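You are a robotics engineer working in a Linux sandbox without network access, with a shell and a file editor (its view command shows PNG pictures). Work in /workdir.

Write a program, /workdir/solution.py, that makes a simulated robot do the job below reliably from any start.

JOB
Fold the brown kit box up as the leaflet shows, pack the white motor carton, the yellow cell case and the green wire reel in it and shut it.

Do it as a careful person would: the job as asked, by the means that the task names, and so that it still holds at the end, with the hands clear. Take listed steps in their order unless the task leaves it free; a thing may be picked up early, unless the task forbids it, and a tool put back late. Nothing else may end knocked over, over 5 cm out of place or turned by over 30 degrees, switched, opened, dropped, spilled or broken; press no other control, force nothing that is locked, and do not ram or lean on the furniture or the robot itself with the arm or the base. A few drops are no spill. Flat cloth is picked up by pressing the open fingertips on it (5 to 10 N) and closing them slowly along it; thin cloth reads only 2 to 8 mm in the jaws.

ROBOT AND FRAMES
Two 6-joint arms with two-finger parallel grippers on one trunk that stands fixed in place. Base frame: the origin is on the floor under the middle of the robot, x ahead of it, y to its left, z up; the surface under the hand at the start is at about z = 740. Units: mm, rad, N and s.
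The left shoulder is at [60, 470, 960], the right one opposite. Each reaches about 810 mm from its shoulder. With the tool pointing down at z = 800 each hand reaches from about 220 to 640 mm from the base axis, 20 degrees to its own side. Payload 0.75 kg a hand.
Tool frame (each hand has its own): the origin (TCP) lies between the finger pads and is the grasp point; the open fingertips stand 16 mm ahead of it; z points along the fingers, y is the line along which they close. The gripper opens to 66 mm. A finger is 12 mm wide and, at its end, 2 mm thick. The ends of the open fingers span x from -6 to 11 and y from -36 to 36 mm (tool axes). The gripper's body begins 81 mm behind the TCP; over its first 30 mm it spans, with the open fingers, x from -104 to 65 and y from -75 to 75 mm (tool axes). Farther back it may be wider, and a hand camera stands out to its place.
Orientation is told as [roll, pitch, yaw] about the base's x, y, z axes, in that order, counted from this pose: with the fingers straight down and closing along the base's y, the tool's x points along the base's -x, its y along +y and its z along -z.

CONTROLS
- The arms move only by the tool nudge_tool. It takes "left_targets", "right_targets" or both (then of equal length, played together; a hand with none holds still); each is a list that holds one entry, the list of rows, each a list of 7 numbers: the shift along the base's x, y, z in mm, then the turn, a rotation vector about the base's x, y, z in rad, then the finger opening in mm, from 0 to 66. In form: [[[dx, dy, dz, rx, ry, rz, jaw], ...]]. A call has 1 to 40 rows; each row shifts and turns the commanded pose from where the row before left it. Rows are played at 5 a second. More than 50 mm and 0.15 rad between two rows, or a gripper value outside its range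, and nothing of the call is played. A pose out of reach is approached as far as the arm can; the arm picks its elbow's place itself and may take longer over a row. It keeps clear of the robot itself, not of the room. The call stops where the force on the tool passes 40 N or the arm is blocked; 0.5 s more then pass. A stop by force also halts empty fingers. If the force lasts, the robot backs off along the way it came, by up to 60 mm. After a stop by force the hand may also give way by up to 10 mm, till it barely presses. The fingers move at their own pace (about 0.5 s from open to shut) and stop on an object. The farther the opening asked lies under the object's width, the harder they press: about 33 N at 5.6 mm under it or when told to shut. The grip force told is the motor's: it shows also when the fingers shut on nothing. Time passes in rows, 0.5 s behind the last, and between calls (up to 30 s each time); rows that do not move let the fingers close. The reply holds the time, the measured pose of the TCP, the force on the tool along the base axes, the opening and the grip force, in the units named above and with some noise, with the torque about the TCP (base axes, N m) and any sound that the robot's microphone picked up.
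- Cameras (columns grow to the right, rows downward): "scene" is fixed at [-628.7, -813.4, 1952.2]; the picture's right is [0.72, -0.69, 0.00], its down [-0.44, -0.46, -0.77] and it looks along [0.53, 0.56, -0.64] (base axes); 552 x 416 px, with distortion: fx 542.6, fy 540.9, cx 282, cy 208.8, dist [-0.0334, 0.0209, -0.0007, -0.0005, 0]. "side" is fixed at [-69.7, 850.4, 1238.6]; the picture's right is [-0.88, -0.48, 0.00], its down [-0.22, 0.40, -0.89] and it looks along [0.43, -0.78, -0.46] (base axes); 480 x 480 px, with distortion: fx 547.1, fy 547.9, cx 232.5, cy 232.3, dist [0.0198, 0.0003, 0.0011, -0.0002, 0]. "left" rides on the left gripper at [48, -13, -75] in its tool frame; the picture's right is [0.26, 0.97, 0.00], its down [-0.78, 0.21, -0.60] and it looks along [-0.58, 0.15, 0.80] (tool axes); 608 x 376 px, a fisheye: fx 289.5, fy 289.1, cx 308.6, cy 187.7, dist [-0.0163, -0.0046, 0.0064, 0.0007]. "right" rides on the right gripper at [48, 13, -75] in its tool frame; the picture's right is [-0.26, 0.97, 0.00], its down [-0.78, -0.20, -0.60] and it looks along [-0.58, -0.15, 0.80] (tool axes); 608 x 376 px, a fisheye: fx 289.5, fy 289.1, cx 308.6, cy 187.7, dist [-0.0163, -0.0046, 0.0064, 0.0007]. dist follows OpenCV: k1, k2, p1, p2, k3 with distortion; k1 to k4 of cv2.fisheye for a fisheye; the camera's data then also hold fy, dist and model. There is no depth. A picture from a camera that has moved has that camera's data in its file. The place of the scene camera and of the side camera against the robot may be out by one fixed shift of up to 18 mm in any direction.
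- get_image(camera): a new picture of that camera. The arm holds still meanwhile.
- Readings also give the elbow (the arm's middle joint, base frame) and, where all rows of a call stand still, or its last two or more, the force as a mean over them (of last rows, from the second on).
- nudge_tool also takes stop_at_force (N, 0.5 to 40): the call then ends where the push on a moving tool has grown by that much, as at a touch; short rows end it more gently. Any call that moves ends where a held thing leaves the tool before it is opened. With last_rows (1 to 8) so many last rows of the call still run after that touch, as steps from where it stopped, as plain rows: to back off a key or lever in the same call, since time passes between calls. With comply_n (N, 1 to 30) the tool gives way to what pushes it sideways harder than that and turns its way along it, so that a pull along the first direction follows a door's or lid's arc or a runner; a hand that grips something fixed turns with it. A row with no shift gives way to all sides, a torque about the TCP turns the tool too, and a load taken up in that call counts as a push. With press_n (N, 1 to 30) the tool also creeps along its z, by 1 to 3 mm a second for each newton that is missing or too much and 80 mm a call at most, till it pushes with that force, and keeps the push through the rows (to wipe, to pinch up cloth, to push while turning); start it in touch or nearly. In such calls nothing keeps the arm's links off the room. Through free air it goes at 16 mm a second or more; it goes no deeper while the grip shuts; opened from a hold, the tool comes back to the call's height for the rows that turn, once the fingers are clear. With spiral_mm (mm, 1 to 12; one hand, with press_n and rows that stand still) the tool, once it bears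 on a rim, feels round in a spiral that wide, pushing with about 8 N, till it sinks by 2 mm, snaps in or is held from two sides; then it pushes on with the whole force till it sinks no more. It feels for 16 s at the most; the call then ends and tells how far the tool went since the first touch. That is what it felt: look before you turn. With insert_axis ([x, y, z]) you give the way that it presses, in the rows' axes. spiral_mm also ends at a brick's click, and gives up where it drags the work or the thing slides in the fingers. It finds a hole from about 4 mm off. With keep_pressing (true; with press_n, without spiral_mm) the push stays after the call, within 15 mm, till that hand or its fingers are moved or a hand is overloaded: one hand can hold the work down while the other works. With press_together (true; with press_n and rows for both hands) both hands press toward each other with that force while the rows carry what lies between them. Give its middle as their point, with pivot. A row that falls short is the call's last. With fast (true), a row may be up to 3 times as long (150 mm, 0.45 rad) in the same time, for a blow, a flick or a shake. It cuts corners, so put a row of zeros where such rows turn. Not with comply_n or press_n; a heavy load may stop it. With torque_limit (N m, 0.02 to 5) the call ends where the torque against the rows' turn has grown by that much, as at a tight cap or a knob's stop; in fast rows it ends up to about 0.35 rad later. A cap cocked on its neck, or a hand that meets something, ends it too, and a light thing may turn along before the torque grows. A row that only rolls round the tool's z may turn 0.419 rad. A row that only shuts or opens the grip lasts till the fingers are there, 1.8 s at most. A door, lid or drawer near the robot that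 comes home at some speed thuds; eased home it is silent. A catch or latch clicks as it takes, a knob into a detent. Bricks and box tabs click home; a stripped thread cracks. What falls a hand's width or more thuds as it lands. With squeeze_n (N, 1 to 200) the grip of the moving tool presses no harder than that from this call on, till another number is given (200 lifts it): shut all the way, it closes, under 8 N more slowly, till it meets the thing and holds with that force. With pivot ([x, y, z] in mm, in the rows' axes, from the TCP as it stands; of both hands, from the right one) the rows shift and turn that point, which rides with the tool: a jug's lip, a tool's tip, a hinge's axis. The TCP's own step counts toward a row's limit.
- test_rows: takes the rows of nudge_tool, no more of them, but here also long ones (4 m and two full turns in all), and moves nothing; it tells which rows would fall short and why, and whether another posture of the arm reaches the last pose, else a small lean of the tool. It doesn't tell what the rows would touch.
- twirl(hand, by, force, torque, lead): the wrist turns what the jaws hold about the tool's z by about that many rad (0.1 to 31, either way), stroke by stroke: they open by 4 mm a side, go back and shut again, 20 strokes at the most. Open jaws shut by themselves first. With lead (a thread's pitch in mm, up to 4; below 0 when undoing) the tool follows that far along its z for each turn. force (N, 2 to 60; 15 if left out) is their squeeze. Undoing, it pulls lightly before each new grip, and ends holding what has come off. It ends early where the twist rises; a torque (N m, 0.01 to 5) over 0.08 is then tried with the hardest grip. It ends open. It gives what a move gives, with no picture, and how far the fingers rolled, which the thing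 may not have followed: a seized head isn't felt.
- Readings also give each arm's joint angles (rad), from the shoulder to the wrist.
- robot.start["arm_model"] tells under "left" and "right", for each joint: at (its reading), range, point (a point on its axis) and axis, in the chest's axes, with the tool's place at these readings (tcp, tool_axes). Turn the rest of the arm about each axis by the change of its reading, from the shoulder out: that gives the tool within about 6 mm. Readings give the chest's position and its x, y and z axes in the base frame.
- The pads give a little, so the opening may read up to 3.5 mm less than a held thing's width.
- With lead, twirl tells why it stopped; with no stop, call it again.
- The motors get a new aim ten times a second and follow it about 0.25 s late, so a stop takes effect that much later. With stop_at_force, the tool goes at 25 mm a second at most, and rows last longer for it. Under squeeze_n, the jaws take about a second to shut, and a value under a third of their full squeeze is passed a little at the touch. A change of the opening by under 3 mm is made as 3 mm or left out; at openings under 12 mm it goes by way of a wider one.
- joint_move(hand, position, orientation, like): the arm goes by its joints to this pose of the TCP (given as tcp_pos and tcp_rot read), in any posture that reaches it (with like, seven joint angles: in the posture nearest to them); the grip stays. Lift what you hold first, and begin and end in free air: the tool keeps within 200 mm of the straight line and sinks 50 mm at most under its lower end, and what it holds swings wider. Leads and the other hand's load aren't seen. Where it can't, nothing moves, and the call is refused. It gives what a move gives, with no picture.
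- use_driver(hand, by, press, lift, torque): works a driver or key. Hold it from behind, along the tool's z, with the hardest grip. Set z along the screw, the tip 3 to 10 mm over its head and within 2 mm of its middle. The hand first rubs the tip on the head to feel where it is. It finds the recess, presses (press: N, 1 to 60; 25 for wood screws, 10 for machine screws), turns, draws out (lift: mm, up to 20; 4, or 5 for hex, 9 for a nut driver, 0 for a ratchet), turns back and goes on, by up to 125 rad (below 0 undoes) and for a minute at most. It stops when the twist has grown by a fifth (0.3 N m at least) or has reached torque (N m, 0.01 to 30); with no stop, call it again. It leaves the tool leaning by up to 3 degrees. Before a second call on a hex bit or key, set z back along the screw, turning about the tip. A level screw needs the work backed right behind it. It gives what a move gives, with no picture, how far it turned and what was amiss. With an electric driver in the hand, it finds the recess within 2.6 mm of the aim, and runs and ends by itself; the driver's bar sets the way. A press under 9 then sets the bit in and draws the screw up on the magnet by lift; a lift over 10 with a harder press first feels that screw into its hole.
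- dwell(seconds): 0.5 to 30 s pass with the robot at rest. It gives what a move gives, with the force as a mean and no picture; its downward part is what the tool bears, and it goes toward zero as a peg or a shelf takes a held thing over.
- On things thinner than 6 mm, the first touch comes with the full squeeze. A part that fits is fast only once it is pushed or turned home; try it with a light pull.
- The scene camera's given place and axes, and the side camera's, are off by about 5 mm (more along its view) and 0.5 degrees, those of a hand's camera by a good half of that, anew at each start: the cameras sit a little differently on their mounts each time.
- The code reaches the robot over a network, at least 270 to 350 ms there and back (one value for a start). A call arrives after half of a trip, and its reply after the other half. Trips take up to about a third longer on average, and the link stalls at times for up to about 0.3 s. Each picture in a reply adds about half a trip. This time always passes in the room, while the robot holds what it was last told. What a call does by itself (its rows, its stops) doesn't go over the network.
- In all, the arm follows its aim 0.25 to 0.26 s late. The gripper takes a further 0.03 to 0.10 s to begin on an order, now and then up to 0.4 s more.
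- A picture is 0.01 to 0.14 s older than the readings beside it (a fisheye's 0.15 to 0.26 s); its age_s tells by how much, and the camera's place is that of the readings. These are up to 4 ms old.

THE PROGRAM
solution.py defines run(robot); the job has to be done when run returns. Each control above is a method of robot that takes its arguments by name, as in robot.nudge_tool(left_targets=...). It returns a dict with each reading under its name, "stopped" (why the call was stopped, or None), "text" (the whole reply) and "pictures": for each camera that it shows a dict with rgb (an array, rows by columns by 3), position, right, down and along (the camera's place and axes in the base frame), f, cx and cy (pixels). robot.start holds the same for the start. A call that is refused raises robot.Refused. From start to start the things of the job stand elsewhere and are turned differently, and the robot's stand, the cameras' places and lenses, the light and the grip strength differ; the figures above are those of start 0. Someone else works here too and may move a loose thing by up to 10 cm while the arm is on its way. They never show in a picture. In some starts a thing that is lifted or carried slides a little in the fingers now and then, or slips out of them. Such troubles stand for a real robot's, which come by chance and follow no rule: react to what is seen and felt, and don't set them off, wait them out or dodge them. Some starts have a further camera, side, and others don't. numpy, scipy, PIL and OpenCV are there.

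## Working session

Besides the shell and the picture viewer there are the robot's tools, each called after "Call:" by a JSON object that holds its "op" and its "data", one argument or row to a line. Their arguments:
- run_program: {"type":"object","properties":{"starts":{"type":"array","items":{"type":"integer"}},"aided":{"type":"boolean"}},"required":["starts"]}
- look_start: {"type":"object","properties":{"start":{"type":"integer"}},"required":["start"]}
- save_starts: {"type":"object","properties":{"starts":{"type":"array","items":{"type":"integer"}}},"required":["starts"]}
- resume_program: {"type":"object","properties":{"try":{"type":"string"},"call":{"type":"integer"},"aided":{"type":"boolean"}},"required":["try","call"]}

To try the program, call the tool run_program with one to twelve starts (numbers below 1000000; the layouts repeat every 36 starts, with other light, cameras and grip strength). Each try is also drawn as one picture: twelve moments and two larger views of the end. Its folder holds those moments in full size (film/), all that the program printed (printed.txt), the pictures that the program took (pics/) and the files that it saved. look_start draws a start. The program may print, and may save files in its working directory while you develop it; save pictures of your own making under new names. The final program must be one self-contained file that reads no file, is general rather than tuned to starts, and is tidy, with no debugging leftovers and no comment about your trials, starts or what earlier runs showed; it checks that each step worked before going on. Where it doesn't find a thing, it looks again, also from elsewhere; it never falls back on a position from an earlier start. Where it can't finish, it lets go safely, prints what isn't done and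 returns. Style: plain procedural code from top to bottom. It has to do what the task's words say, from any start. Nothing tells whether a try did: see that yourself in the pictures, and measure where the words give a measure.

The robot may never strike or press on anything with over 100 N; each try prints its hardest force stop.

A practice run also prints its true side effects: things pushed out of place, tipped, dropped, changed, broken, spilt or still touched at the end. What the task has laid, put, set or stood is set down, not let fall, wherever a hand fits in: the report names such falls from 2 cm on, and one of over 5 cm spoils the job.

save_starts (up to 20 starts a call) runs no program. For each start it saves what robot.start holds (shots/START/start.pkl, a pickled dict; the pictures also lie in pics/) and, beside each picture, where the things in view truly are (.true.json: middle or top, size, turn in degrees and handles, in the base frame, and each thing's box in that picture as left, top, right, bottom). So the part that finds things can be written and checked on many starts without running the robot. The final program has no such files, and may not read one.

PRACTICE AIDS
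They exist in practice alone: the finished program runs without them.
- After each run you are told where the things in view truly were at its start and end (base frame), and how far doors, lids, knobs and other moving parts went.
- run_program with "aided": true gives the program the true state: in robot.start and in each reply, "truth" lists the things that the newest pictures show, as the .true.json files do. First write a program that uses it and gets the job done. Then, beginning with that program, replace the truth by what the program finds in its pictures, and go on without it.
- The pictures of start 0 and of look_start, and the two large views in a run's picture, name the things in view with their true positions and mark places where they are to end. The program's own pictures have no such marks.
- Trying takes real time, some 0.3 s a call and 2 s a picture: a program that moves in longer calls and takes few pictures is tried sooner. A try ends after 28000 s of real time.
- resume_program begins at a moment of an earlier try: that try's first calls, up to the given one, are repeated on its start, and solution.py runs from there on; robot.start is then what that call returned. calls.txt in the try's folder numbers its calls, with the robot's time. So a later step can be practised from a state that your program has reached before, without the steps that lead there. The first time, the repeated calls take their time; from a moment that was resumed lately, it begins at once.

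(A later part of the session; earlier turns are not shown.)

```bash
cd /workdir; cat src/p3_see.py src/p4_find.py
```

```text
# ---------------------------------------------------------------- the box as a model of hinged panels

def cut_blank():
    """For each panel: parent, hinge point, hinge axis, outline, and its edges (o free, h hinge, c cut, - unused)."""
    panels = {
        'base': (None, None, None, [(86.5, -91.5), (86.5, 91.5), (-86.5, 91.5), (-86.5, -91.5)], '----'),
        'front': ('base', (0, -91.5), (-1, 0), [(87.5, -91.5), (-87.5, -91.5), (-87.5, -140.5), (87.5, -140.5)],
                  'hc-c'),
        'top': ('front', (0, -140.5), (-1, 0), [(83, -140.5), (-83, -140.5), (-83, -147.4), (83, -147.4)], '----'),
        'inner': ('top', (0, -147.4), (-1, 0),
                  [(83, -147.4), (-83, -147.4), (-83, -192.5), (-64, -192.5), (-61, -196), (-29, -196), (-26, -192.5),
                   (26, -192.5), (29, -196), (61, -196), (64, -192.5), (83, -192.5)], '-oo-o-o-o-oo'),
        'back': ('base', (0, 91.5), (1, 0), [(-87.5, 91.5), (87.5, 91.5), (87.5, 140.6), (-87.5, 140.6)], 'hc-c'),
        'lid': ('back', (0, 140.6), (1, 0), [(-82, 140.6), (82, 140.6), (82, 313.5), (-82, 313.5)], 'h---'),
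        'flap': ('lid', (0, 313.5), (1, 0), [(-76, 313.5), (76, 313.5), (66, 353.7), (-66, 353.7)], 'hooo')}
    for s, end in ((1, '+'), (-1, '-')):
        for name, parent, point, axis, outline, edges in (
                ('side', 'base', (86.5, 0), (0, -1), [(86.5, 88), (86.5, -88), (135.5, -88), (135.5, 88)], 'h-o-'),
                ('front ear', 'side' + end, (0, -88), (-1, 0),
                 [(133.5, -88), (89.5, -88), (89.5, -147), (122, -147), (133.5, -126)], 'hcooo'),
                ('back ear', 'side' + end, (0, 88), (1, 0),
                 [(89.5, 88), (134.5, 88), (134.5, 125), (122, 143.5), (89.5, 143.5)], 'hoooc'),
                ('wing', 'lid', (82, 0), (0, -1),
                 [(82, 303), (82, 147), (95, 151), (110, 168), (121, 190), (121, 292)], 'h-oooo')):
            outline = [(s * x, y) for x, y in outline]
            if s < 0:
                outline, edges = outline[1::-1] + outline[:1:-1], edges[0] + edges[:0:-1]
            panels[name + end] = (parent, (s * point[0], point[1]), (axis[0], s * axis[1]), outline, edges)
    return panels


def edge_marks():
    """Points along the blank's edges: their panel, flat place, outward normal and kind of edge."""
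    lines = [('top', (80, -144), (-80, -144), 'h'), ('base', (26, -84.6), (64, -84.6), 'c'),
             ('base', (-64, -84.6), (-26, -84.6), 'c')]
    for name, (_, _, _, outline, edges) in PANELS.items():
        lines += [(name, a, b, kind) for a, b, kind in zip(outline, outline[1:] + outline[:1], edges) if kind != '-']
    marks = []
    for name, a, b, kind in lines:
        along = np.subtract(b, a)
        count = max(1, int(np.linalg.norm(along) / 8))
        marks += [(list(PANELS).index(name), np.r_[a + along * (i + 0.5) / count, 0],
                   unit([along[1], -along[0], 0]), kind) for i in range(count)]
    return [np.array(column) for column in zip(*marks)]


def panel_map():
    """The flat blank at 1 mm a cell, about cell (400, 400): each cell holds its panel's number, or 255."""
    cells = np.full((800, 800), 255, np.uint8)
    for number, panel in enumerate(PANELS.values()):
        cv2.fillPoly(cells, [np.int32(np.round(panel[3])) + 400], number)
    return cells


PANELS = cut_blank()
MARK_PANEL, MARK_AT, MARK_OUT, MARK_KIND = edge_marks()
PANEL_MAP = panel_map()


def placed(box):
    """For each panel the rotation and the shift that take its flat middle plane to the base frame."""
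    tilted = turn('x', box.get('roll', 0)) @ turn('y', box.get('pitch', 0))
    frames = {'base': (tilted @ turn('z', box['yaw']), np.array([box['x'], box['y'], TABLE + 1.5 + box.get('z', 0)]))}
    for name, (parent, point, axis, _, _) in list(PANELS.items())[1:]:
        axes, origin = frames[parent]
        fold, point = rotation(np.r_[axis, 0] * np.radians(box.get(name, 0))), np.r_[point, 0]
        frames[name] = axes @ fold, origin + axes @ (point - fold @ point)
    return [np.array(column) for column in zip(*frames.values())]


def world(point):
    return turn('z', BOX['yaw']) @ np.asarray(point, float) + [BOX['x'], BOX['y'], TABLE]


def turned(axes):
    return turn('z', BOX['yaw']) @ axes


def local(point, box=BOX):
    return (point - np.array([box['x'], box['y'], TABLE])) @ turn('z', box['yaw'])


# ---------------------------------------------------------------- pictures

def nominal_mount(hand):
    """The camera's place and axes in the tool frame; in the mirrored world its axes are mirrored too."""
    real = SIDE[hand] * LINK['mirror']
    flip = np.diag([1, LINK['mirror'], 1])
    return flip @ [48.2, -12.85 * real, -75.1], flip @ turn('z', 90 - 14.85 * real) @ turn('x', -36.62)


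def camera_pose(hand, q, calibration):
    """Where the camera truly is: the calibration holds six joint offsets and the mount's shift and turn."""
    tcp, tool = forward(hand, q + calibration[:6])
    place, axes = nominal_mount(hand)
    return tcp + tool @ (place + calibration[6:9]), tool @ rotation(calibration[9:]) @ axes


def project(view, points):
    ray = (points - view['eye']) @ view['axes']
    radius = np.hypot(ray[..., 0], ray[..., 1]) + 1e-9
    angle = np.minimum(np.arctan2(radius, ray[..., 2]), 1.5)
    scale = angle * np.polyval(np.r_[view['dist'][::-1], 1], angle ** 2) / radius
    return ray[..., :2] * scale[..., None] * view['focal'] + view['centre']


def sample(image, pixels):
    """The image at these pixels; zero outside it."""
    grid = np.float32(pixels).reshape(len(pixels), -1, 2)
    return cv2.remap(image, grid, None, cv2.INTER_LINEAR).reshape(pixels.shape[:-1] + image.shape[2:])


def table_points(xs, ys, z=TABLE):
    return np.stack(np.meshgrid(xs, ys, [z], indexing='ij'), -1)[:, :, 0]


def make_view(hand, picture):
    """A picture with its camera's pose, its colours against the table's, and its edge filters."""
    flip = np.diag([1, LINK['mirror'], 1])
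    place, axes = nominal_mount(hand)
    tool = flip @ np.array([picture['right'], picture['down'], picture['along']]).T @ axes.T
    q = inverse(hand, flip @ picture['position'] - tool @ place, tool, ARM[hand]['q'])
    view = {'hand': hand, 'q': q, 'dist': np.array(picture['dist']), 'focal': (picture['f'], picture['fy']),
            'centre': (picture['cx'], picture['cy'])}
    view['eye'], view['axes'] = camera_pose(hand, q, ARM[hand]['calibration'])

    logs = np.log(np.float32(picture['rgb']) + 4)
    red, green, blue = cv2.split(cv2.GaussianBlur(logs, (0, 0), 0.9))
    colours = np.dstack([(red + green + blue) / 3, red - blue, red + blue - 2 * green])
    seen = sample(colours, project(view, table_points(np.arange(300, 560, 8), np.arange(-460, 500, 8)))).reshape(-1, 3)
    seen = seen[seen[:, 0] > max(np.percentile(seen[:, 0], 98) - 0.7, 1)]
    view['light'], view['warmth'], view['hue'] = cv2.split(np.float32(colours - np.median(seen, 0)))

    brightest = ARM[hand]['brightest'] = np.maximum(ARM[hand]['brightest'], view['light'] + view['warmth'])
    view['clear'] = cv2.erode(np.float32(brightest > -0.9), np.ones((9, 9)), borderValue=0)
    brown = np.float32((np.abs(view['warmth']) < 0.22) & (view['light'] > -1.1))
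    view['brown'] = cv2.erode(cv2.morphologyEx(brown, cv2.MORPH_CLOSE, np.ones((7, 7))), np.ones((9, 9))) * view['clear']

    def derivative(image, blur, dx, dy):
        return cv2.Sobel(cv2.GaussianBlur(image, (0, 0), blur), -1, dx, dy, ksize=3) / (8 if dx + dy == 1 else 4)

    light = logs.mean(2)
    view['slopes'] = np.dstack([derivative(image, blur, *order) for image, blur in ((light, 0.8), (view['hue'], 1.3))
                                for order in ((1, 0), (0, 1))])
    view['bends'] = np.dstack([derivative(light, 1.2, *order) for order in ((2, 0), (1, 1), (0, 2))])
    return view


# ---------------------------------------------------------------- finding the box in pictures

def visible_marks(view, box):
    """The edge marks that no panel hides: their numbers, their places on their panels, and whether they lie flat."""
    axes, origins = placed(box)
    own = axes[MARK_PANEL]
    points = np.einsum('nij,nj->ni', own, MARK_AT) + origins[MARK_PANEL]
    to_eye = np.einsum('nji,nj->ni', own, view['eye'] - points)
    flat = (np.einsum('nj,j->n', own[:, :, 2], axes[0, :, 2]) > 0.995) & (points[:, 2] < origins[0, 2] + 25)
    fold = np.array([box.get(name, 0) for name in PANELS])[MARK_PANEL]
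    face = np.sign(to_eye[:, 2])
    outline = (MARK_KIND == 'o') | (MARK_KIND == 'c') & ~flat
    spots = MARK_AT.copy()
    spots[:, 2] = face * np.where(outline & ((to_eye * MARK_OUT).sum(1) > 0), -1.0, 1.5)
    inside = (MARK_KIND == 'h') & (face > 0)
    spots -= MARK_OUT * (inside * 1.5 * np.tan(np.radians(np.clip(fold, 0, 110)) / 2))[:, None]
    spots += MARK_OUT * ((MARK_KIND == 'c') & flat & (MARK_PANEL > 0))[:, None]
    points = np.einsum('nij,nj->ni', own, spots) + origins[MARK_PANEL]
    eyes = np.einsum('pji,pj->pi', axes, view['eye'] - origins)[:, None]
    ends = np.einsum('pji,pnj->pni', axes, points - origins[:, None])
    share = eyes[..., 2:] / (eyes[..., 2:] - ends[..., 2:] + 1e-9)
    cells = np.clip(eyes + share * (ends - eyes) + 400.5, 0, 799).astype(int)
    numbers = np.arange(len(PANELS))[:, None]
    hidden = (PANEL_MAP[cells[..., 1], cells[..., 0]] == numbers) & (numbers != MARK_PANEL)
    hidden &= (share[..., 0] > 0) & (share[..., 0] < 1)
    keep = np.flatnonzero(~hidden.any(0))
    return keep, spots[keep], flat[keep], np.abs(fold[keep]) > 12


def mark_pixels(view, frames, keep, spots):
    axes, origins = frames
    return project(view, np.einsum('nij,nj->ni', axes[MARK_PANEL[keep]], spots) + origins[MARK_PANEL[keep]])


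def edge_search(view, box, reach):
    """How much the picture looks like each mark's edge, at steps of up to reach pixels across that edge."""
    keep, spots, flat, folded = visible_marks(view, box)
    frames, out, kind = placed(box), MARK_OUT[keep], MARK_KIND[keep][:, None]
    pixels = mark_pixels(view, frames, keep, spots)
    along = mark_pixels(view, frames, keep, spots + np.cross([0, 0, 1], out)) - pixels
    across = unit(along[:, ::-1] * [1, -1])
    across *= np.where(((mark_pixels(view, frames, keep, spots + out) - pixels) * across).sum(1) < 0, -1, 1)[:, None]
    steps = np.arange(-reach, reach + 0.1, 0.5 if reach < 10 else 1.0)
    line = pixels[:, None] + steps[:, None] * across[:, None]
    patch = line[:, :, None] + np.linspace(-4, 4, 5)[:, None] * along[:, None, None]
    slopes, bends = sample(view['slopes'], patch).mean(2), sample(view['bends'], patch).mean(2)
    nx, ny = across[:, :1], across[:, 1:]
    step = (slopes[..., 0] * nx + slopes[..., 1] * ny) / 0.04
    hue = -(slopes[..., 2] * nx + slopes[..., 3] * ny) / 0.011
    groove = (bends[..., 0] * nx * nx + 2 * bends[..., 1] * nx * ny + bends[..., 2] * ny * ny) / 0.01
    lying = np.where(kind == 'o', 0.5 * np.minimum(np.abs(step), 1.6) + 0.7 * np.clip(hue, -1, 1)
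                     + 0.2 * np.clip(step, -1, 1), np.clip(groove / np.where(kind == 'h', 1, 2.5), -1, 1.3))
    raised = np.minimum(np.abs(step), 1.1) + 0.3 * np.clip(hue, 0, 1)
    plain = flat[:, None] | (kind == 'h') & ~folded[:, None]
    valid = np.where(plain, sample(view['brown'], line), sample(view['clear'], line)) > 0.9
    use = (valid.mean(1) > 0.5) & (np.linalg.norm(along, axis=1) > 0.25)
    return {'keep': keep[use], 'spots': spots[use], 'pixels': pixels[use], 'across': across[use], 'steps': steps,
            'match': (np.where(plain, lying, raised) * valid)[use]}


def fit_box(views, box, spread, reaches=(12, 6, 3)):
    """Draws the model's edges onto the pictures'. spread tells which of the box's numbers may change, and how far.

    Returns the box, the information matrix of those numbers, and how many marks found their edge of how many in view.
    """
    names, prior = list(spread), np.array(list(spread.values()), float) ** -2
    first = np.array([box.get(name, 0.0) for name in names])
    values = first.copy()

    def with_values(numbers):
        return {**box, **dict(zip(names, numbers))}

    for reach in reaches:
        searches = [edge_search(view, with_values(values), reach) for view in views]
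        match, steps = np.concatenate([s['match'] for s in searches]), searches[0]['steps']

        def shifts(numbers):
            frames = placed(with_values(numbers))
            return np.concatenate([((mark_pixels(view, frames, s['keep'], s['spots']) - s['pixels']) * s['across']).sum(1)
                                   for view, s in zip(views, searches)])

        slope = np.array([shifts(values + 0.1 * e) / 0.1 for e in np.eye(len(names))]).T
        liking = np.exp(4 * np.minimum(match, 1.1) + 1.5 * match) * (match > 0.15)
        move = np.zeros(len(names))
        for width in np.repeat([0.55 * reach, 0.4 * reach, 0.3 * reach], 3):
            miss = steps - (slope @ move)[:, None]
            weights = liking * np.exp(-0.5 * (miss / width) ** 2)
            total = weights.sum(1) + 1e-9
            sure = total / (total + 12 * width / (steps[1] - steps[0]))
            mean = (weights * miss).sum(1) / total
            variance = (weights * miss ** 2).sum(1) / total - mean ** 2
            trust = sure / (0.15 * variance + 0.25 + (0.25 * width) ** 2)
            information = slope.T @ (trust[:, None] * slope)
            move += np.linalg.solve(information + np.diag(prior),
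                                    slope.T @ (trust * mean) - prior * (values + move - first))
        values = values + move
    return with_values(values), information, sure.sum(), len(sure)


def blank_guesses(views):
    """Likely places of the flat blank, which is a shade darker and less yellow than the table; the best first."""
    xs, ys = np.arange(-160, 1000, 5), np.arange(-700, 760, 5)
    grid = table_points(xs, ys)
    card, weight = 0, 0.05
    for view in views:
        pixels = project(view, grid)
        known = sample(view['brown'], pixels)
        shade = sample(cv2.GaussianBlur(view['hue'] / 0.08 - view['light'] / 0.2, (0, 0), 1), pixels) * known
        shade -= cv2.GaussianBlur(shade, (0, 0), 7) / (cv2.GaussianBlur(known, (0, 0), 7) + 1e-3)
        share = known * (400 / np.linalg.norm(grid - view['eye'], axis=-1)) ** 4
        card, weight = card + share * np.clip(shade, -0.3, 0.3), weight + share
    blank = np.float32(PANEL_MAP < 255)
    for x, y, _ in MARK_AT[MARK_KIND != 'o']:
        cv2.circle(blank, (int(x) + 400, int(y) + 400), 5, 1.7, -1)
    blank = cv2.GaussianBlur(blank, (0, 0), 6) - cv2.GaussianBlur(blank, (0, 0), 35)
    around = table_points(np.arange(-400, 401, 5), np.arange(-400, 401, 5), 0)
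    peaks = []
    for yaw in range(0, 360, 3):
        shape = sample(blank, (around @ turn('z', yaw))[..., :2] + 400)
        _, score, _, (column, row) = cv2.minMaxLoc(cv2.matchTemplate(np.float32(card / weight), shape, cv2.TM_CCORR))
        peaks.append((score, xs[row] + 400.0, ys[column] + 400.0, float(yaw)))
    guesses = []
    for _, x, y, yaw in sorted(peaks, reverse=True):
        if all(abs(wrapped(yaw - other['yaw'])) > 12 for other in guesses):
            guesses.append({'x': x, 'y': y, 'yaw': yaw})
    return guesses[:5]


def blank_in_view(view, box):
    """The flat blank's full pose as one camera sees it, which takes in that camera's own error."""
    spread = {'x': 30, 'y': 30, 'z': 12, 'roll': 3, 'pitch': 3, 'yaw': 5}
    starts = [{**box, 'x': box['x'] + dx, 'y': box['y'] + dy} for dx, dy in ((0, 0), (14, 0), (-14, 0), (0, 14), (0, -14))]
    return max((fit_box([view], start, spread, (22, 12, 6, 3)) for start in starts), key=lambda fit: fit[2])


# ---------------------------------------------------------------- finding the items in pictures

ITEMS = {'wire reel': (54, 54, 28), 'motor carton': (78, 36, 30), 'cell case': (74, 42, 22)}


def likeness(view, name):
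    """For each pixel: above zero where it has one of the item's colours, below zero where it is table or card."""
    light, warmth, hue = view['light'], view['warmth'], view['hue']
    yellow = (warmth > 0.25) & (hue < -0.25)
    green = (hue < -0.3) & (warmth < -0.3)
    blue = (warmth < -0.8) & ~green
    pale = (warmth < -0.2) & (light > -0.9) & ~green & ~blue
    brown = (warmth >= -0.2) & ~yellow & (light > -1.5)
    worth = {'wire reel': (-1, 1.5, -2, 1), 'motor carton': (-1, -1, 1.5, 1), 'cell case': (1.3, -1, -1, 0)}[name]
    return np.float32(np.dot(np.dstack([yellow, green, blue, pale]), worth) - brown) * view['clear']


def item_score(view, like, name, pose, floor):
    """How well an item at (x, y, yaw) would fill what has its colours, with table or card all round; 2 is perfect."""
    length, width, height = ITEMS[name]
    rim = np.array([heading(a) for a in range(0, 360, 20)]) if name == 'wire reel' else np.array(
        [(1, 1), (-1, 1), (-1, -1), (1, -1)])
    sums = []
    for margin in (0, 6):
        outline = rim * [length / 2 + margin, width / 2 + margin] @ turn('z', -pose[2])[:2, :2] + pose[:2]
        corners = np.concatenate([np.c_[outline, np.full(len(rim), floor + z)] for z in (0, height)])
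        hull = cv2.convexHull(np.int32(project(view, corners) * 16))
        mask = cv2.fillConvexPoly(np.zeros(like.shape, np.uint8), hull, 1, shift=4)
        sums.append(np.array([cv2.mean(like, mask)[0] * cv2.countNonZero(mask), cv2.contourArea(hull) / 256 + 1]))
    body, ring = sums[0], sums[1] - sums[0]
    return body[0] / body[1] - ring[0] / ring[1]


def find_item(view, name, near=(450, 0), within=620, floor=TABLE):
    """The item's best (x, y, yaw) within so far of a place, and its score."""
    like = likeness(view, name)
    grid = table_points(near[0] + np.arange(-within, within, 4), near[1] + np.arange(-within, within, 4), floor + 20)
    plan = sample(like, project(view, grid))
    blobs = cv2.GaussianBlur(plan, (0, 0), 4) - cv2.GaussianBlur(plan, (0, 0), 11) + 0.5 * cv2.blur(plan, (7, 7))
    blobs *= (np.abs(grid[..., 0] - 480) < 290) & (np.linalg.norm(grid - view['eye'], axis=-1) < 750)
    peaks = np.argwhere((blobs == cv2.dilate(blobs, np.ones((15, 15)))) & (blobs > 0.3))
    best = np.r_[near, 0], 0

    def score(pose):
        return item_score(view, like, name, pose, floor)

    for row, column in sorted(peaks.tolist(), key=lambda cell: -blobs[cell[0], cell[1]])[:5]:
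        pose = max((np.r_[grid[row, column, :2], yaw] for yaw in range(0, 180, 20)), key=score)
        for size in (8, 8, 4, 4, 2, 2, 1, 1, 0.5):
            for axis in np.diag([1, 1, 2]) * size:
                pose = max((pose, pose + axis, pose - axis), key=score)
        best = max(best, (pose, score(pose)), key=lambda found: found[1])
    return best
```

```bash
cd /workdir; cat src/p5_look.py src/p6_fold.py
```

```text
# ---------------------------------------------------------------- looking

def both_pictures(spots, toward, tilt, distance):
    travel({hand: watching(hand, spots[hand], toward * SIDE[hand], tilt, distance) for hand in SIDE})
    return [take_picture(hand) for hand in SIDE]


def survey():
    """Finds the flat blank on the table, roughly, looking again from elsewhere if need be."""
    views = []
    for x, y, tilt in ((370, 170, 0), (430, 120, 10), (360, 260, -6)):
        views += both_pictures({hand: (x, y * SIDE[hand]) for hand in SIDE}, 0, tilt, 390)
        for guess in blank_guesses(views):
            fits = [blank_in_view(view, guess) for view in views[-2:]]
            box, _, found, _ = max(fits, key=lambda fit: fit[2] / (fit[3] + 20))
            if any(fit[2] > 0.84 * fit[3] + 5 for fit in fits):
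                BOX.clear()
                BOX.update(dict.fromkeys(list(PANELS)[1:], 0.0), x=box['x'], y=box['y'], yaw=box['yaw'])
                return views
    raise Trouble('the flat box was not found')


def apparent_pose(view, calibration, place):
    """The pose in which a view, placed as it is, shows the blank, if this calibration and place are the true ones."""
    eye, axes = camera_pose(view['hand'], view['q'], calibration)
    error = view['axes'] @ axes.T
    middle = view['eye'] + error @ (np.r_[place[:2], TABLE + 1.5] - eye) - [0, 0, TABLE + 1.5]
    return np.r_[middle, Rotation.from_matrix(error @ turn('z', place[2])).as_euler('XYZ', degrees=True)]


def solve_calibration(views):
    """Fits both arms' joint offsets, their cameras' mounts and the blank's place; tells how well each view agrees."""
    sightings = []
    for view in views:
        box, information, found, count = blank_in_view(view, BOX)
        if found > 0.82 * count + 5:
            spread = np.linalg.inv(information + np.eye(6) * 1e-4) * 2 + np.diag([0.5, 0.5, 0.5, 0.1, 0.1, 0.1]) ** 2
            pose = np.array([box[name] for name in ('x', 'y', 'z', 'roll', 'pitch', 'yaw')])
            sightings.append((view, pose, np.linalg.inv(np.linalg.cholesky(spread))))
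    usual = np.tile([0.03] * 3 + [0.05] * 3 + [2.5] * 3 + [0.005] * 3, 2)

    def misfits(numbers):
        arms = dict(zip(SIDE, (numbers[:24] * usual).reshape(2, 12)))
        errors = [apparent_pose(view, arms[view['hand']], numbers[24:]) - pose for view, pose, _ in sightings]
        return np.concatenate([numbers[:24]] + [weigh @ np.r_[error[:5], wrapped(error[5])]
                                                for error, (_, _, weigh) in zip(errors, sightings)])

    result = least_squares(misfits, np.r_[np.zeros(24), BOX['x'], BOX['y'], BOX['yaw']], loss='soft_l1', f_scale=2)
    BOX.update(zip(('x', 'y', 'yaw'), result.x[24:]))
    for hand, calibration in zip(SIDE, (result.x[:24] * usual).reshape(2, 12)):
        ARM[hand]['calibration'] = calibration
    for view in views:
        view['eye'], view['axes'] = camera_pose(view['hand'], view['q'], ARM[view['hand']]['calibration'])
    return [(view['hand'], np.sqrt(np.mean(error ** 2)))
            for (view, _, _), error in zip(sightings, result.fun[24:].reshape(-1, 6))]


def calibrate():
    """Looks at the flat blank in many postures to learn where the fingertips truly are. Returns the views."""
    for _ in range(3):
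        views = survey()
        if abs(wrapped(BOX['yaw'])) < 90:
            take_over(-LINK['mirror'])
            views = survey()
        ends = {'left': world([0, -20, 0]), 'right': world([0, 190, 0])}
        for hand, s in SIDE.items():
            travel({OTHER[hand]: watching(OTHER[hand], (420, -400 * s), 0, 10, 330)})
            views.append(take_picture(OTHER[hand]))
            spot = np.clip(ends[hand][0], 370, 470), s * np.clip(s * ends[hand][1], 40, 220)
            for toward, tilt, roll, distance in ((0, -22, 0, 250), (-45, 0, 0, 300), (-90, 32, 0, 270), (-100, 0, 0, 220),
                                                 (-90, 25, -90, 250), (0, 15, 0, 210), (-90, 25, 90, 250),
                                                 (50, -15, 0, 260), (100, 0, 0, 230), (70, 25, 0, 260)):
                pose = watching(hand, spot, toward * s, tilt, distance, roll * s)
                if comfortable(hand, *pose[:2]) and pose[0][0] > 285:
                    travel({hand: pose})
                    views.append(take_picture(hand))
        solve_calibration(views)
        agreeing = [hand for hand, misfit in solve_calibration(views) if misfit < 2.5]
        if min(agreeing.count(hand) for hand in SIDE) >= 6:
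            return views
    raise Trouble('the cameras could not be calibrated on the flat box')


def post(hand):
    """Where a hand waits, out of the other's way and with the box in view."""
    return watching(hand, (410, 10 + 140 * SIDE[hand]), -90 * SIDE[hand], 18, 400)


def match_score(views, box):
    return sum((edge_search(view, box, 2)['match'].max(1).clip(0, 1.1) - 0.55).sum() for view in views)


def look(*changed):
    """Sees the box from both sides and updates its place and its creases; the named creases may stand anyhow."""
    travel({hand: post(hand) for hand in SIDE})
    views = [take_picture(hand) for hand in SIDE]
    box = fit_box(views, BOX, {'x': 15, 'y': 15, 'yaw': 4}, (16, 8, 4))[0]
    for name in changed:
        box = max(({**box, name: angle} for angle in np.arange(-6.0, 120, 3)), key=lambda guess: match_score(views, guess))
    spread = {'x': 10, 'y': 10, 'yaw': 3, **{name: 2 for name in list(PANELS)[1:] if abs(box[name]) > 5}}
    BOX.update(fit_box(views, box, spread, (6, 3))[0])
    return views


# ---------------------------------------------------------------- folding

WORK = {'x': 408.0, 'y': 85.0, 'yaw': 180.0}    # where both hands reach every crease of the flat blank
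TRAY = {'x': 450.0, 'y': 15.0, 'yaw': 90.0}     # where the tray is packed and shut, its lid toward the robot

# For each flap: the hand that starts it, a point of its crease, its outward heading, its length, the hand's heading
# against that one, and how far inside the crease the inner finger stands.
FLAPS = {'side+': ('left', (86.5, -55), 0, 49, 90, 8), 'side-': ('left', (-86.5, -55), 180, 49, -90, 8),
         'wing+': ('right', (82, 255), 0, 39, -90, 8), 'wing-': ('right', (-82, 255), 180, 39, 90, 8),
         'flap': ('right', (0, 313.5), 90, 40, 90, 8), 'inner': ('left', (0, -147.4), -90, 45.1, -90, 3)}


def pose(tip, axes, jaw, push=(0, 0, 0), at=TIP):
    """A pose of a path, given in the box frame."""
    return world(tip), turned(axes), jaw, turned(np.array(push, float)), at


def poses_between(start, goal, count):
    """The box's places along a slide to the goal."""
    shift = {key: wrapped(goal[key] - start[key]) if key == 'yaw' else goal[key] - start[key] for key in goal}
    return [{key: start[key] + k * shift[key] for key in goal} for k in np.r_[np.linspace(0, 1, count + 1)[1:], 1]]


def lies_at(goal, mm, degrees):
    return max(abs(BOX['x'] - goal['x']), abs(BOX['y'] - goal['y'])) < mm and abs(wrapped(BOX['yaw'] - goal['yaw'])) < degrees


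def drag_blank(attempt):
    """Slides the blank to the work place under the shut fingertips of both hands."""
    spots = {}
    for hand, usual, others in (('left', -35, (-35,)), ('right', 210, (150, 180, 210))):
        spots[hand] = min(((x, y) for x in range(-60, 61, 15) for y in others), key=lambda spot: abs(spot[0])
                          + abs(spot[1] - usual) + 5 * max(0, 330 - world([*spot, 0])[0]))

    def finger(hand, z, force=0):
        return pose([*spots[hand], z], lean(100 * SIDE[hand], 10, 90 * SIDE[hand]), 0, (0, 0, -force))

    for hand in SIDE:
        travel({hand: finger(hand, 25)})
    force = 7 + 2 * attempt
    follow({hand: [finger(hand, *key) for key in ((14,), (7,), (3, 3), (3, force), (3, force))] for hand in SIDE},
           squeeze_n=200)
    paths = {hand: [] for hand in SIDE}
    for place in poses_between(dict(BOX), WORK, 12):
        BOX.update(place)
        for hand in SIDE:
            paths[hand].append(finger(hand, 3, force))
    follow({hand: paths[hand] + [finger(hand, z) for z in (3, 12, 40, 70)] for hand in SIDE})


def pin(hand, spot, axes, force):
    """Holds the blank down with shut fingertips."""
    travel({hand: pose([*spot, 25], axes, 0)})
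    follow({hand: [pose([*spot, z], axes, 0, (0, 0, -push))
                   for z, push in ((14, 0), (7, 0), (3, 0), (3, 4), (3, 8), (3, force), (3, force))]}, squeeze_n=200)


def prise_up(name, attempt):
    """Starts a flat flap: one finger holds the card inside the crease, the other pad lifts the flap by its edge."""
    hand, crease, outward, length, toward, inset = FLAPS[name]
    frame, origin = turn('z', outward), np.r_[crease, 1.5]
    upright, bias = lean(toward, 8 if name == 'side-' else 5), (-0.7, -1.2, 0)[attempt % 3]

    def at(x, z, apart, tilt, jaw, push=0):
        """The inner fingertip x outside the crease and z above it, the hand rolled about it by tilt."""
        rolled = frame @ turn('y', -tilt - bias)
        half, axes = rolled @ [apart / 2, 0, 0], rolled @ upright
        return pose(origin + frame @ [x, 0, z] + half, axes, min(jaw, 66), (0, 0, -push), TIP - axes.T @ half)

    def held(least):
        """How far apart the fingers are and where the inner one stands, if they still hold the flap."""
        if gap(hand) < least:
            raise Trouble(f'the {name} panel slipped from the fingers')
        tip, axes = tip_pose(hand, joints(hand))
        across = axes[:, 1] @ turned(frame)
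        return gap(hand), ((local(tip) - origin) @ frame - np.sign(across[0]) * across * gap(hand) / 2)[0]

    # Bring the outer finger against the edge, pinch, and roll the edge off the table.
    g, x = length + inset + 2, -inset - 5
    travel({hand: at(x + 6, 14, g, -5, g + 6)})
    follow({hand: [at(x + 6, z, g, -5, g + 6) for z in (9, 6, 4)]
            + [at(x + out, 3.2, g, -5, g + out, 2) for out in (6, 3.5, 1, 0, 0)]}, squeeze_n=200)
    level = -np.degrees(3 / g) - 0.3
    follow({hand: [at(x, 1.5, g, level, jaw, push) for jaw, push in ((g, 5), (g, 10), (g, 14))]
            + [at(x, 1.5, g, tilt, length - 8, 14) for tilt in (level, level, -2, -0.5, 2, 5)]}, squeeze_n=7)
    g, x = held(length - 5)
    follow({hand: [at(x - 1, 1.5, g, tilt, length - 10, 14) for tilt in (8, 12, 16, 20, 24)]}, squeeze_n=11)

    # The edge now stays a little off the table: take it deeper on the pad and lever the flap well up.
    g, x = held(length - 7)
    width = length * heading(10)[0]
    wide = min(66, width + inset + 8)
    anew = x + max(g + 1.5 - length, 0) / heading(24)[0] + width + 6 - wide
    follow({hand: [at(x, 1.5, g, tilt, g + 3, 10) for tilt in (18, 13, 9)] + [at(x, 3, g, 9, g + 3)]
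            + [at(x - (wide - g) / 2, 5, wide, 9, wide)] * 2
            + [at(anew, z, wide, -1.5, wide, push) for z, push in ((6, 0), (5, 0), (3, 0), (1.5, 5), (1.5, 10), (1.5, 14))]},
           squeeze_n=200)
    follow({hand: [at(anew, 1.5, wide, -1.5, width - 12, 14)] * 3}, squeeze_n=12)
    g, x = held(width - 9)
    follow({hand: [at(x, 1.5, g, tilt, width - 12, 14) for tilt in np.linspace(-1.5, 48, 11)[1:]]})
    BOX[name] = 14 if name == 'inner' else 26
    g, x = held(width - 9)
    follow({hand: [at(x, 1.5, g, tilt, g + 3, 10) for tilt in (42, 36, 30, 24)] + [at(x, 3, g, 20, g + 8)]
            + [at(x - 4, z, g + 10, tilt, g + 14) for z, tilt in ((6, 16), (6, 12), (20, 6), (45, 0), (70, 0))]},
           squeeze_n=200)


def overbend(angle):
    """How far a crease has to be bent to come to rest at this angle."""
    return angle / 0.6 + 12


def push_over(name, peak):
    """Bends a started flap over to the peak angle with one pad, while the other hand holds the blank."""
    _, crease, outward, length, _, _ = FLAPS[name]
    frame, origin = turn('z', outward), np.r_[crease, 1.5]
    if name == 'flap':
        hand, axes = 'right', lean(180, 3)
        pin('left', (0, 150), lean(90, 38), 14)
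    else:
        middle = 0 if name.startswith('side') else 238
        hand = 'left' if name in ('side-', 'wing+') else 'right'
        axes, origin[1] = lean(90 * SIDE[hand], 34), middle - 20 * SIDE[hand]
        pin(OTHER[hand], (-52 * np.sign(crease[0]), middle + 20 * SIDE[hand]), lean(-90 * SIDE[hand], 38), 14)
    corner = 5 * np.hypot(*axes[:2, 2])

    def at(angle, clear=0, share=1, rise=0, depth=8):
        """The outer pad on the flap at this angle, or clear outside it, with a share of the force that it takes."""
        (c, s), arm, apart = heading(angle), length - depth, np.interp(angle, [40, 95], [64, 18])
        if angle < 90:
            x, z = length * c + 1.5 * s, length * s - 1.5 * c - depth
            push = [-share * max((1.25 * angle + 22) / length, 2.5), 0, 0]
        else:
            x, z = arm * c + 1.5 * s, arm * s - 1.5 * c
            force = share * ((1.25 * angle + 22) / arm + (length > 45) * np.interp(angle, [125, 145], [0, 8]))
            push = [-force * s, 0, force * c]
        return pose(origin + frame @ [x + clear - apart / 2, 0, z + corner + rise], axes, apart, frame @ push,
                    TIP + axes.T @ frame @ [apart / 2, 0, 0])

    travel({hand: at(26, 10, 0, 25)})
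    upright = min(peak, 100)
    back = min(peak - 5, 95) if peak > 130 else 0.6 * peak
    follow({hand: [at(26, *key, 10) for key in ((10, 0, 12), (10, 0, 3), (9, 0, 0), (5, 0, 0), (2, 0.3, 0), (0, 0.7, 0))]
            + [at(angle, 0, 1, 0, np.interp(angle, [26, 90], [10, 8])) for angle in np.linspace(26, upright, 15)[1:]]
            + [at(angle) for angle in np.r_[np.arange(upright, peak, 6), peak, peak]]}, squeeze_n=200)
    LINK['robot'].dwell(seconds=2)
    BOX[name] = 0.6 * (peak - 12)
    follow({hand: [at(angle, 0, (angle - back) / (peak - back)) for angle in np.linspace(peak, back, 9)[1:]]
            + [at(back, clear, 0, rise) for clear, rise in ((6, 0), (10, 2), (11, 12), (11, 30), (11, 55))]})
    lift(OTHER[hand], 70)


def fold_ear(name, peak):
    """Pinches an ear of an upright side wall from above and turns it in."""
    sx, sy = 1 if name[-1] == '+' else -1, -1 if name.startswith('front') else 1
    hand, radius = ('left', 42) if sy < 0 else ('right', 39)
    pin(OTHER[hand], (0, 225 if sy < 0 else -165), lean(100 * sy, 10, 90 * sy), 8)

    def at(angle, jaw, z=30):
        swung = turn('z', angle * sx * sy)
        tip = np.array([86.5 * sx, 88 * sy, 0]) + swung @ [0, sy * radius, z]
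        return (*eased(hand, world(tip), turned(swung @ lean(90 * sx * sy, 0))), jaw)

    first = np.clip(BOX[name], -25, 90)
    travel({hand: at(first, 56, 70)})
    follow({hand: [at(first, 56, z) for z in (55, 42, 30, 30)] + [at(first, jaw) for jaw in (30, 0, 0, 0)]}, squeeze_n=200)
    if not 1 < gap(hand) < 8:
        raise Trouble(f'the {name} panel is not between the fingers')
    follow({hand: [at(angle, 0) for angle in np.r_[np.linspace(first, peak, 24)[1:], peak]]})
    LINK['robot'].dwell(seconds=2)
    BOX[name] = 88
    follow({hand: [at(angle, 0) for angle in np.linspace(peak, 88, 9)[1:]] + [at(88, 24, z) for z in (30, 30, 45, 65, 90)]})
    lift(OTHER[hand])


def roll_front(attempt):
    """Raises the front wall, rolls its inner wall over the ears and presses its tabs home."""
    def at(inside, z, tilt, apart, inward=0, up=0, jaw=None):
        """The left hand's inner fingertip so far inside the front crease, the hand leaning out by tilt."""
        rolled = turn('x', tilt)
        half, axes = rolled @ [0, apart / 2, 0], rolled @ lean(180, 3)
        return pose([-45, inside - 91.5, z] - half, axes, apart if jaw is None else jaw, (0, inward, up),
                    TIP + axes.T @ half)

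    def ridge(z, force=0):
        """The right hand's lower fingertip on the fold over the far tab."""
        axes = lean(225, 37, -90)
        return pose([66, -85.5, z] + 2 * np.sign(axes[2, 1]) * axes[:, 1], axes, 0, (0, 0, -force))

    pin('right', (0, 25), lean(-90, 35, -90), 14)
    travel({'left': at(-120, 12, 31, 0)})
    follow({'left': [at(-118, 6, 31, 0), at(-114, 3, 31, 0), at(-109, 2.5, 31, 0)] + [at(*key) for key in between(
        [(-105, 2.5, 31, 0, 1, 0), (-98, 6, 33, 0, 3, 0), (-90, 22, 35, 0, 3, 0), (-79, 40, 35, 0, 2, 0),
         (-60, 55, 35, 0, 2, 0), (-38, 63, 35, 0, 1, 0)], 3)]}, squeeze_n=200)
    BOX.update(front=52, top=39, inner=79)
    follow({'left': [at(*key) for key in between(
        [(-38, 63, 35, 0, 1, 0), (-30, 67, 30, 25, 1, 0), (-22, 70, 25, 50, 1, 0), (-22, 70, 25, 50, 1, 0),
         (0, 72, 20, 50, 1, 0), (16, 68, 20, 50, 1, -1), (27, 60, 20, 50, 1, -2), (30, 52, 20, 48, 0, -3),
         (30, 44, 18, 40, 0, -4), (28, 36, 15, 34, 0, -4), (25, 29, 10, 28, 0, -3), (21, 24, 5, 22, 0, -2)], 3)]})
    LINK['heard'] = ''
    follow({'left': [at(inside, z, 0, apart, 0, -3, 0) for inside, z, apart in ((18, 21, 19), (15, 19, 16), (12, 18, 13))]
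            + [at(8.4, z, 0, 10, 0, -force, 0) for z, force in ((18, 3), (18, 3), (16, 6), (15, 9), (14, 12), (13, 14))]})
    follow({'left': [at(8.4, 14, 0, 10, 0, -6, 0)] * 2})
    lift('right', 75)
    travel({'right': ridge(75)}, 815)
    follow({'right': [ridge(*key) for key in ((68,), (62,), (58,), (56, 4), (55, 8), (54, 12), (53, 16), (52, 18),
                                              (51, 21), (51, 23), (51, 23))]})
    follow({'left': [at(8.4, z, 0, 10, jaw=14) for z in (14, 14, 14, 17, 20, 20, 20, 20)]})
    if LINK['heard'].count('click') >= 2:
        BOX.update(front=90, top=90, inner=89)
    follow({'left': [at(8.4, z, 0, 10, jaw=jaw) for z, jaw in ((20, 30), (20, 30), (20, 50), (40, 50), (65, 50), (85, 50))]})
    lift('right')


def on_lid(back, lid, along, outside=0):
    """A point so far along the lid and outside it, with the back wall and the lid at these angles."""
    c, s = heading(back + lid)
    return np.r_[0, [91.5, 1.5] + 49.1 * heading(back) + along * np.array([c, s]) + outside * np.array([s, -c])]


def tipped(point, angle):
    return turn('x', angle) @ np.add(point, [0, 93, 0]) - [0, 93, 0]


def on_front_wall(tilt, z=22, jaw=0, angle=0):
    return pose(tipped([50, -88, z], angle), turn('x', angle) @ lean(180, tilt), jaw)


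def take_front_wall(tilt):
    travel({'left': on_front_wall(tilt, 75, 40)})
    follow({'left': [on_front_wall(tilt, z, jaw) for z, jaw in ((58, 40), (40, 40), (28, 40), (22, 40), (22, 20),
                                                                 (22, 0), (22, 0), (22, 0))]}, squeeze_n=200)
    if not 5 < gap('left') < 14:
        raise Trouble('the front wall is not between the fingers')


def leave_front_wall(tilt):
    follow({'left': [on_front_wall(tilt, z, 34) for z in (22, 22, 22, 40, 60, 85)]})


def raise_lid(attempt):
    """Tips the tray by its front wall so that a finger gets under the lid, and creases back wall and lid upward."""
    def under(angle, back, lid, clear=0):
        tilt = np.interp(angle + back + lid, [30, 80], [45, 35])
        slope = max(angle + back + lid, 114 - tilt)
        edge = tipped(on_lid(back, lid, 173, 1.5), angle)
        return pose(edge + np.r_[-10, (clear + 2) * heading(slope - 90) - 18 * heading(slope)], lean(-105, tilt, 90), 0)

    take_front_wall(4)
    follow({'left': [on_front_wall(4, angle=angle) for angle in np.linspace(0, 22, 8)]})
    travel({'right': under(22, -6, -3, 35)}, 900)
    keys = between([(22, -6, -3, 35), (22, -6, -3, 0), (22, 6, 4, 0), (18, 22, 10, 0), (10, 42, 12, 0), (3, 66, 12, 0),
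                    (0, 90, 14, 0), (0, 90, 30, 0), (0, 90, 47, 0)], 4)
    follow({'right': [under(*key) for key in keys], 'left': [on_front_wall(4, angle=key[0]) for key in keys]})
    BOX.update(back=38, lid=18)
    follow({'right': [under(0, *key) for key in between([(90, 47, 0), (72, 34, 0), (52, 20, 0), (44, 18, 45)], 4)]})
    lift('right')
    leave_front_wall(4)


def turn_tray(attempt):
    take_front_wall(20)
    path = []
    for place in poses_between(dict(BOX), TRAY, 18):
        BOX.update(place)
        path.append(on_front_wall(20))
    follow({'left': path})
    leave_front_wall(20)
```

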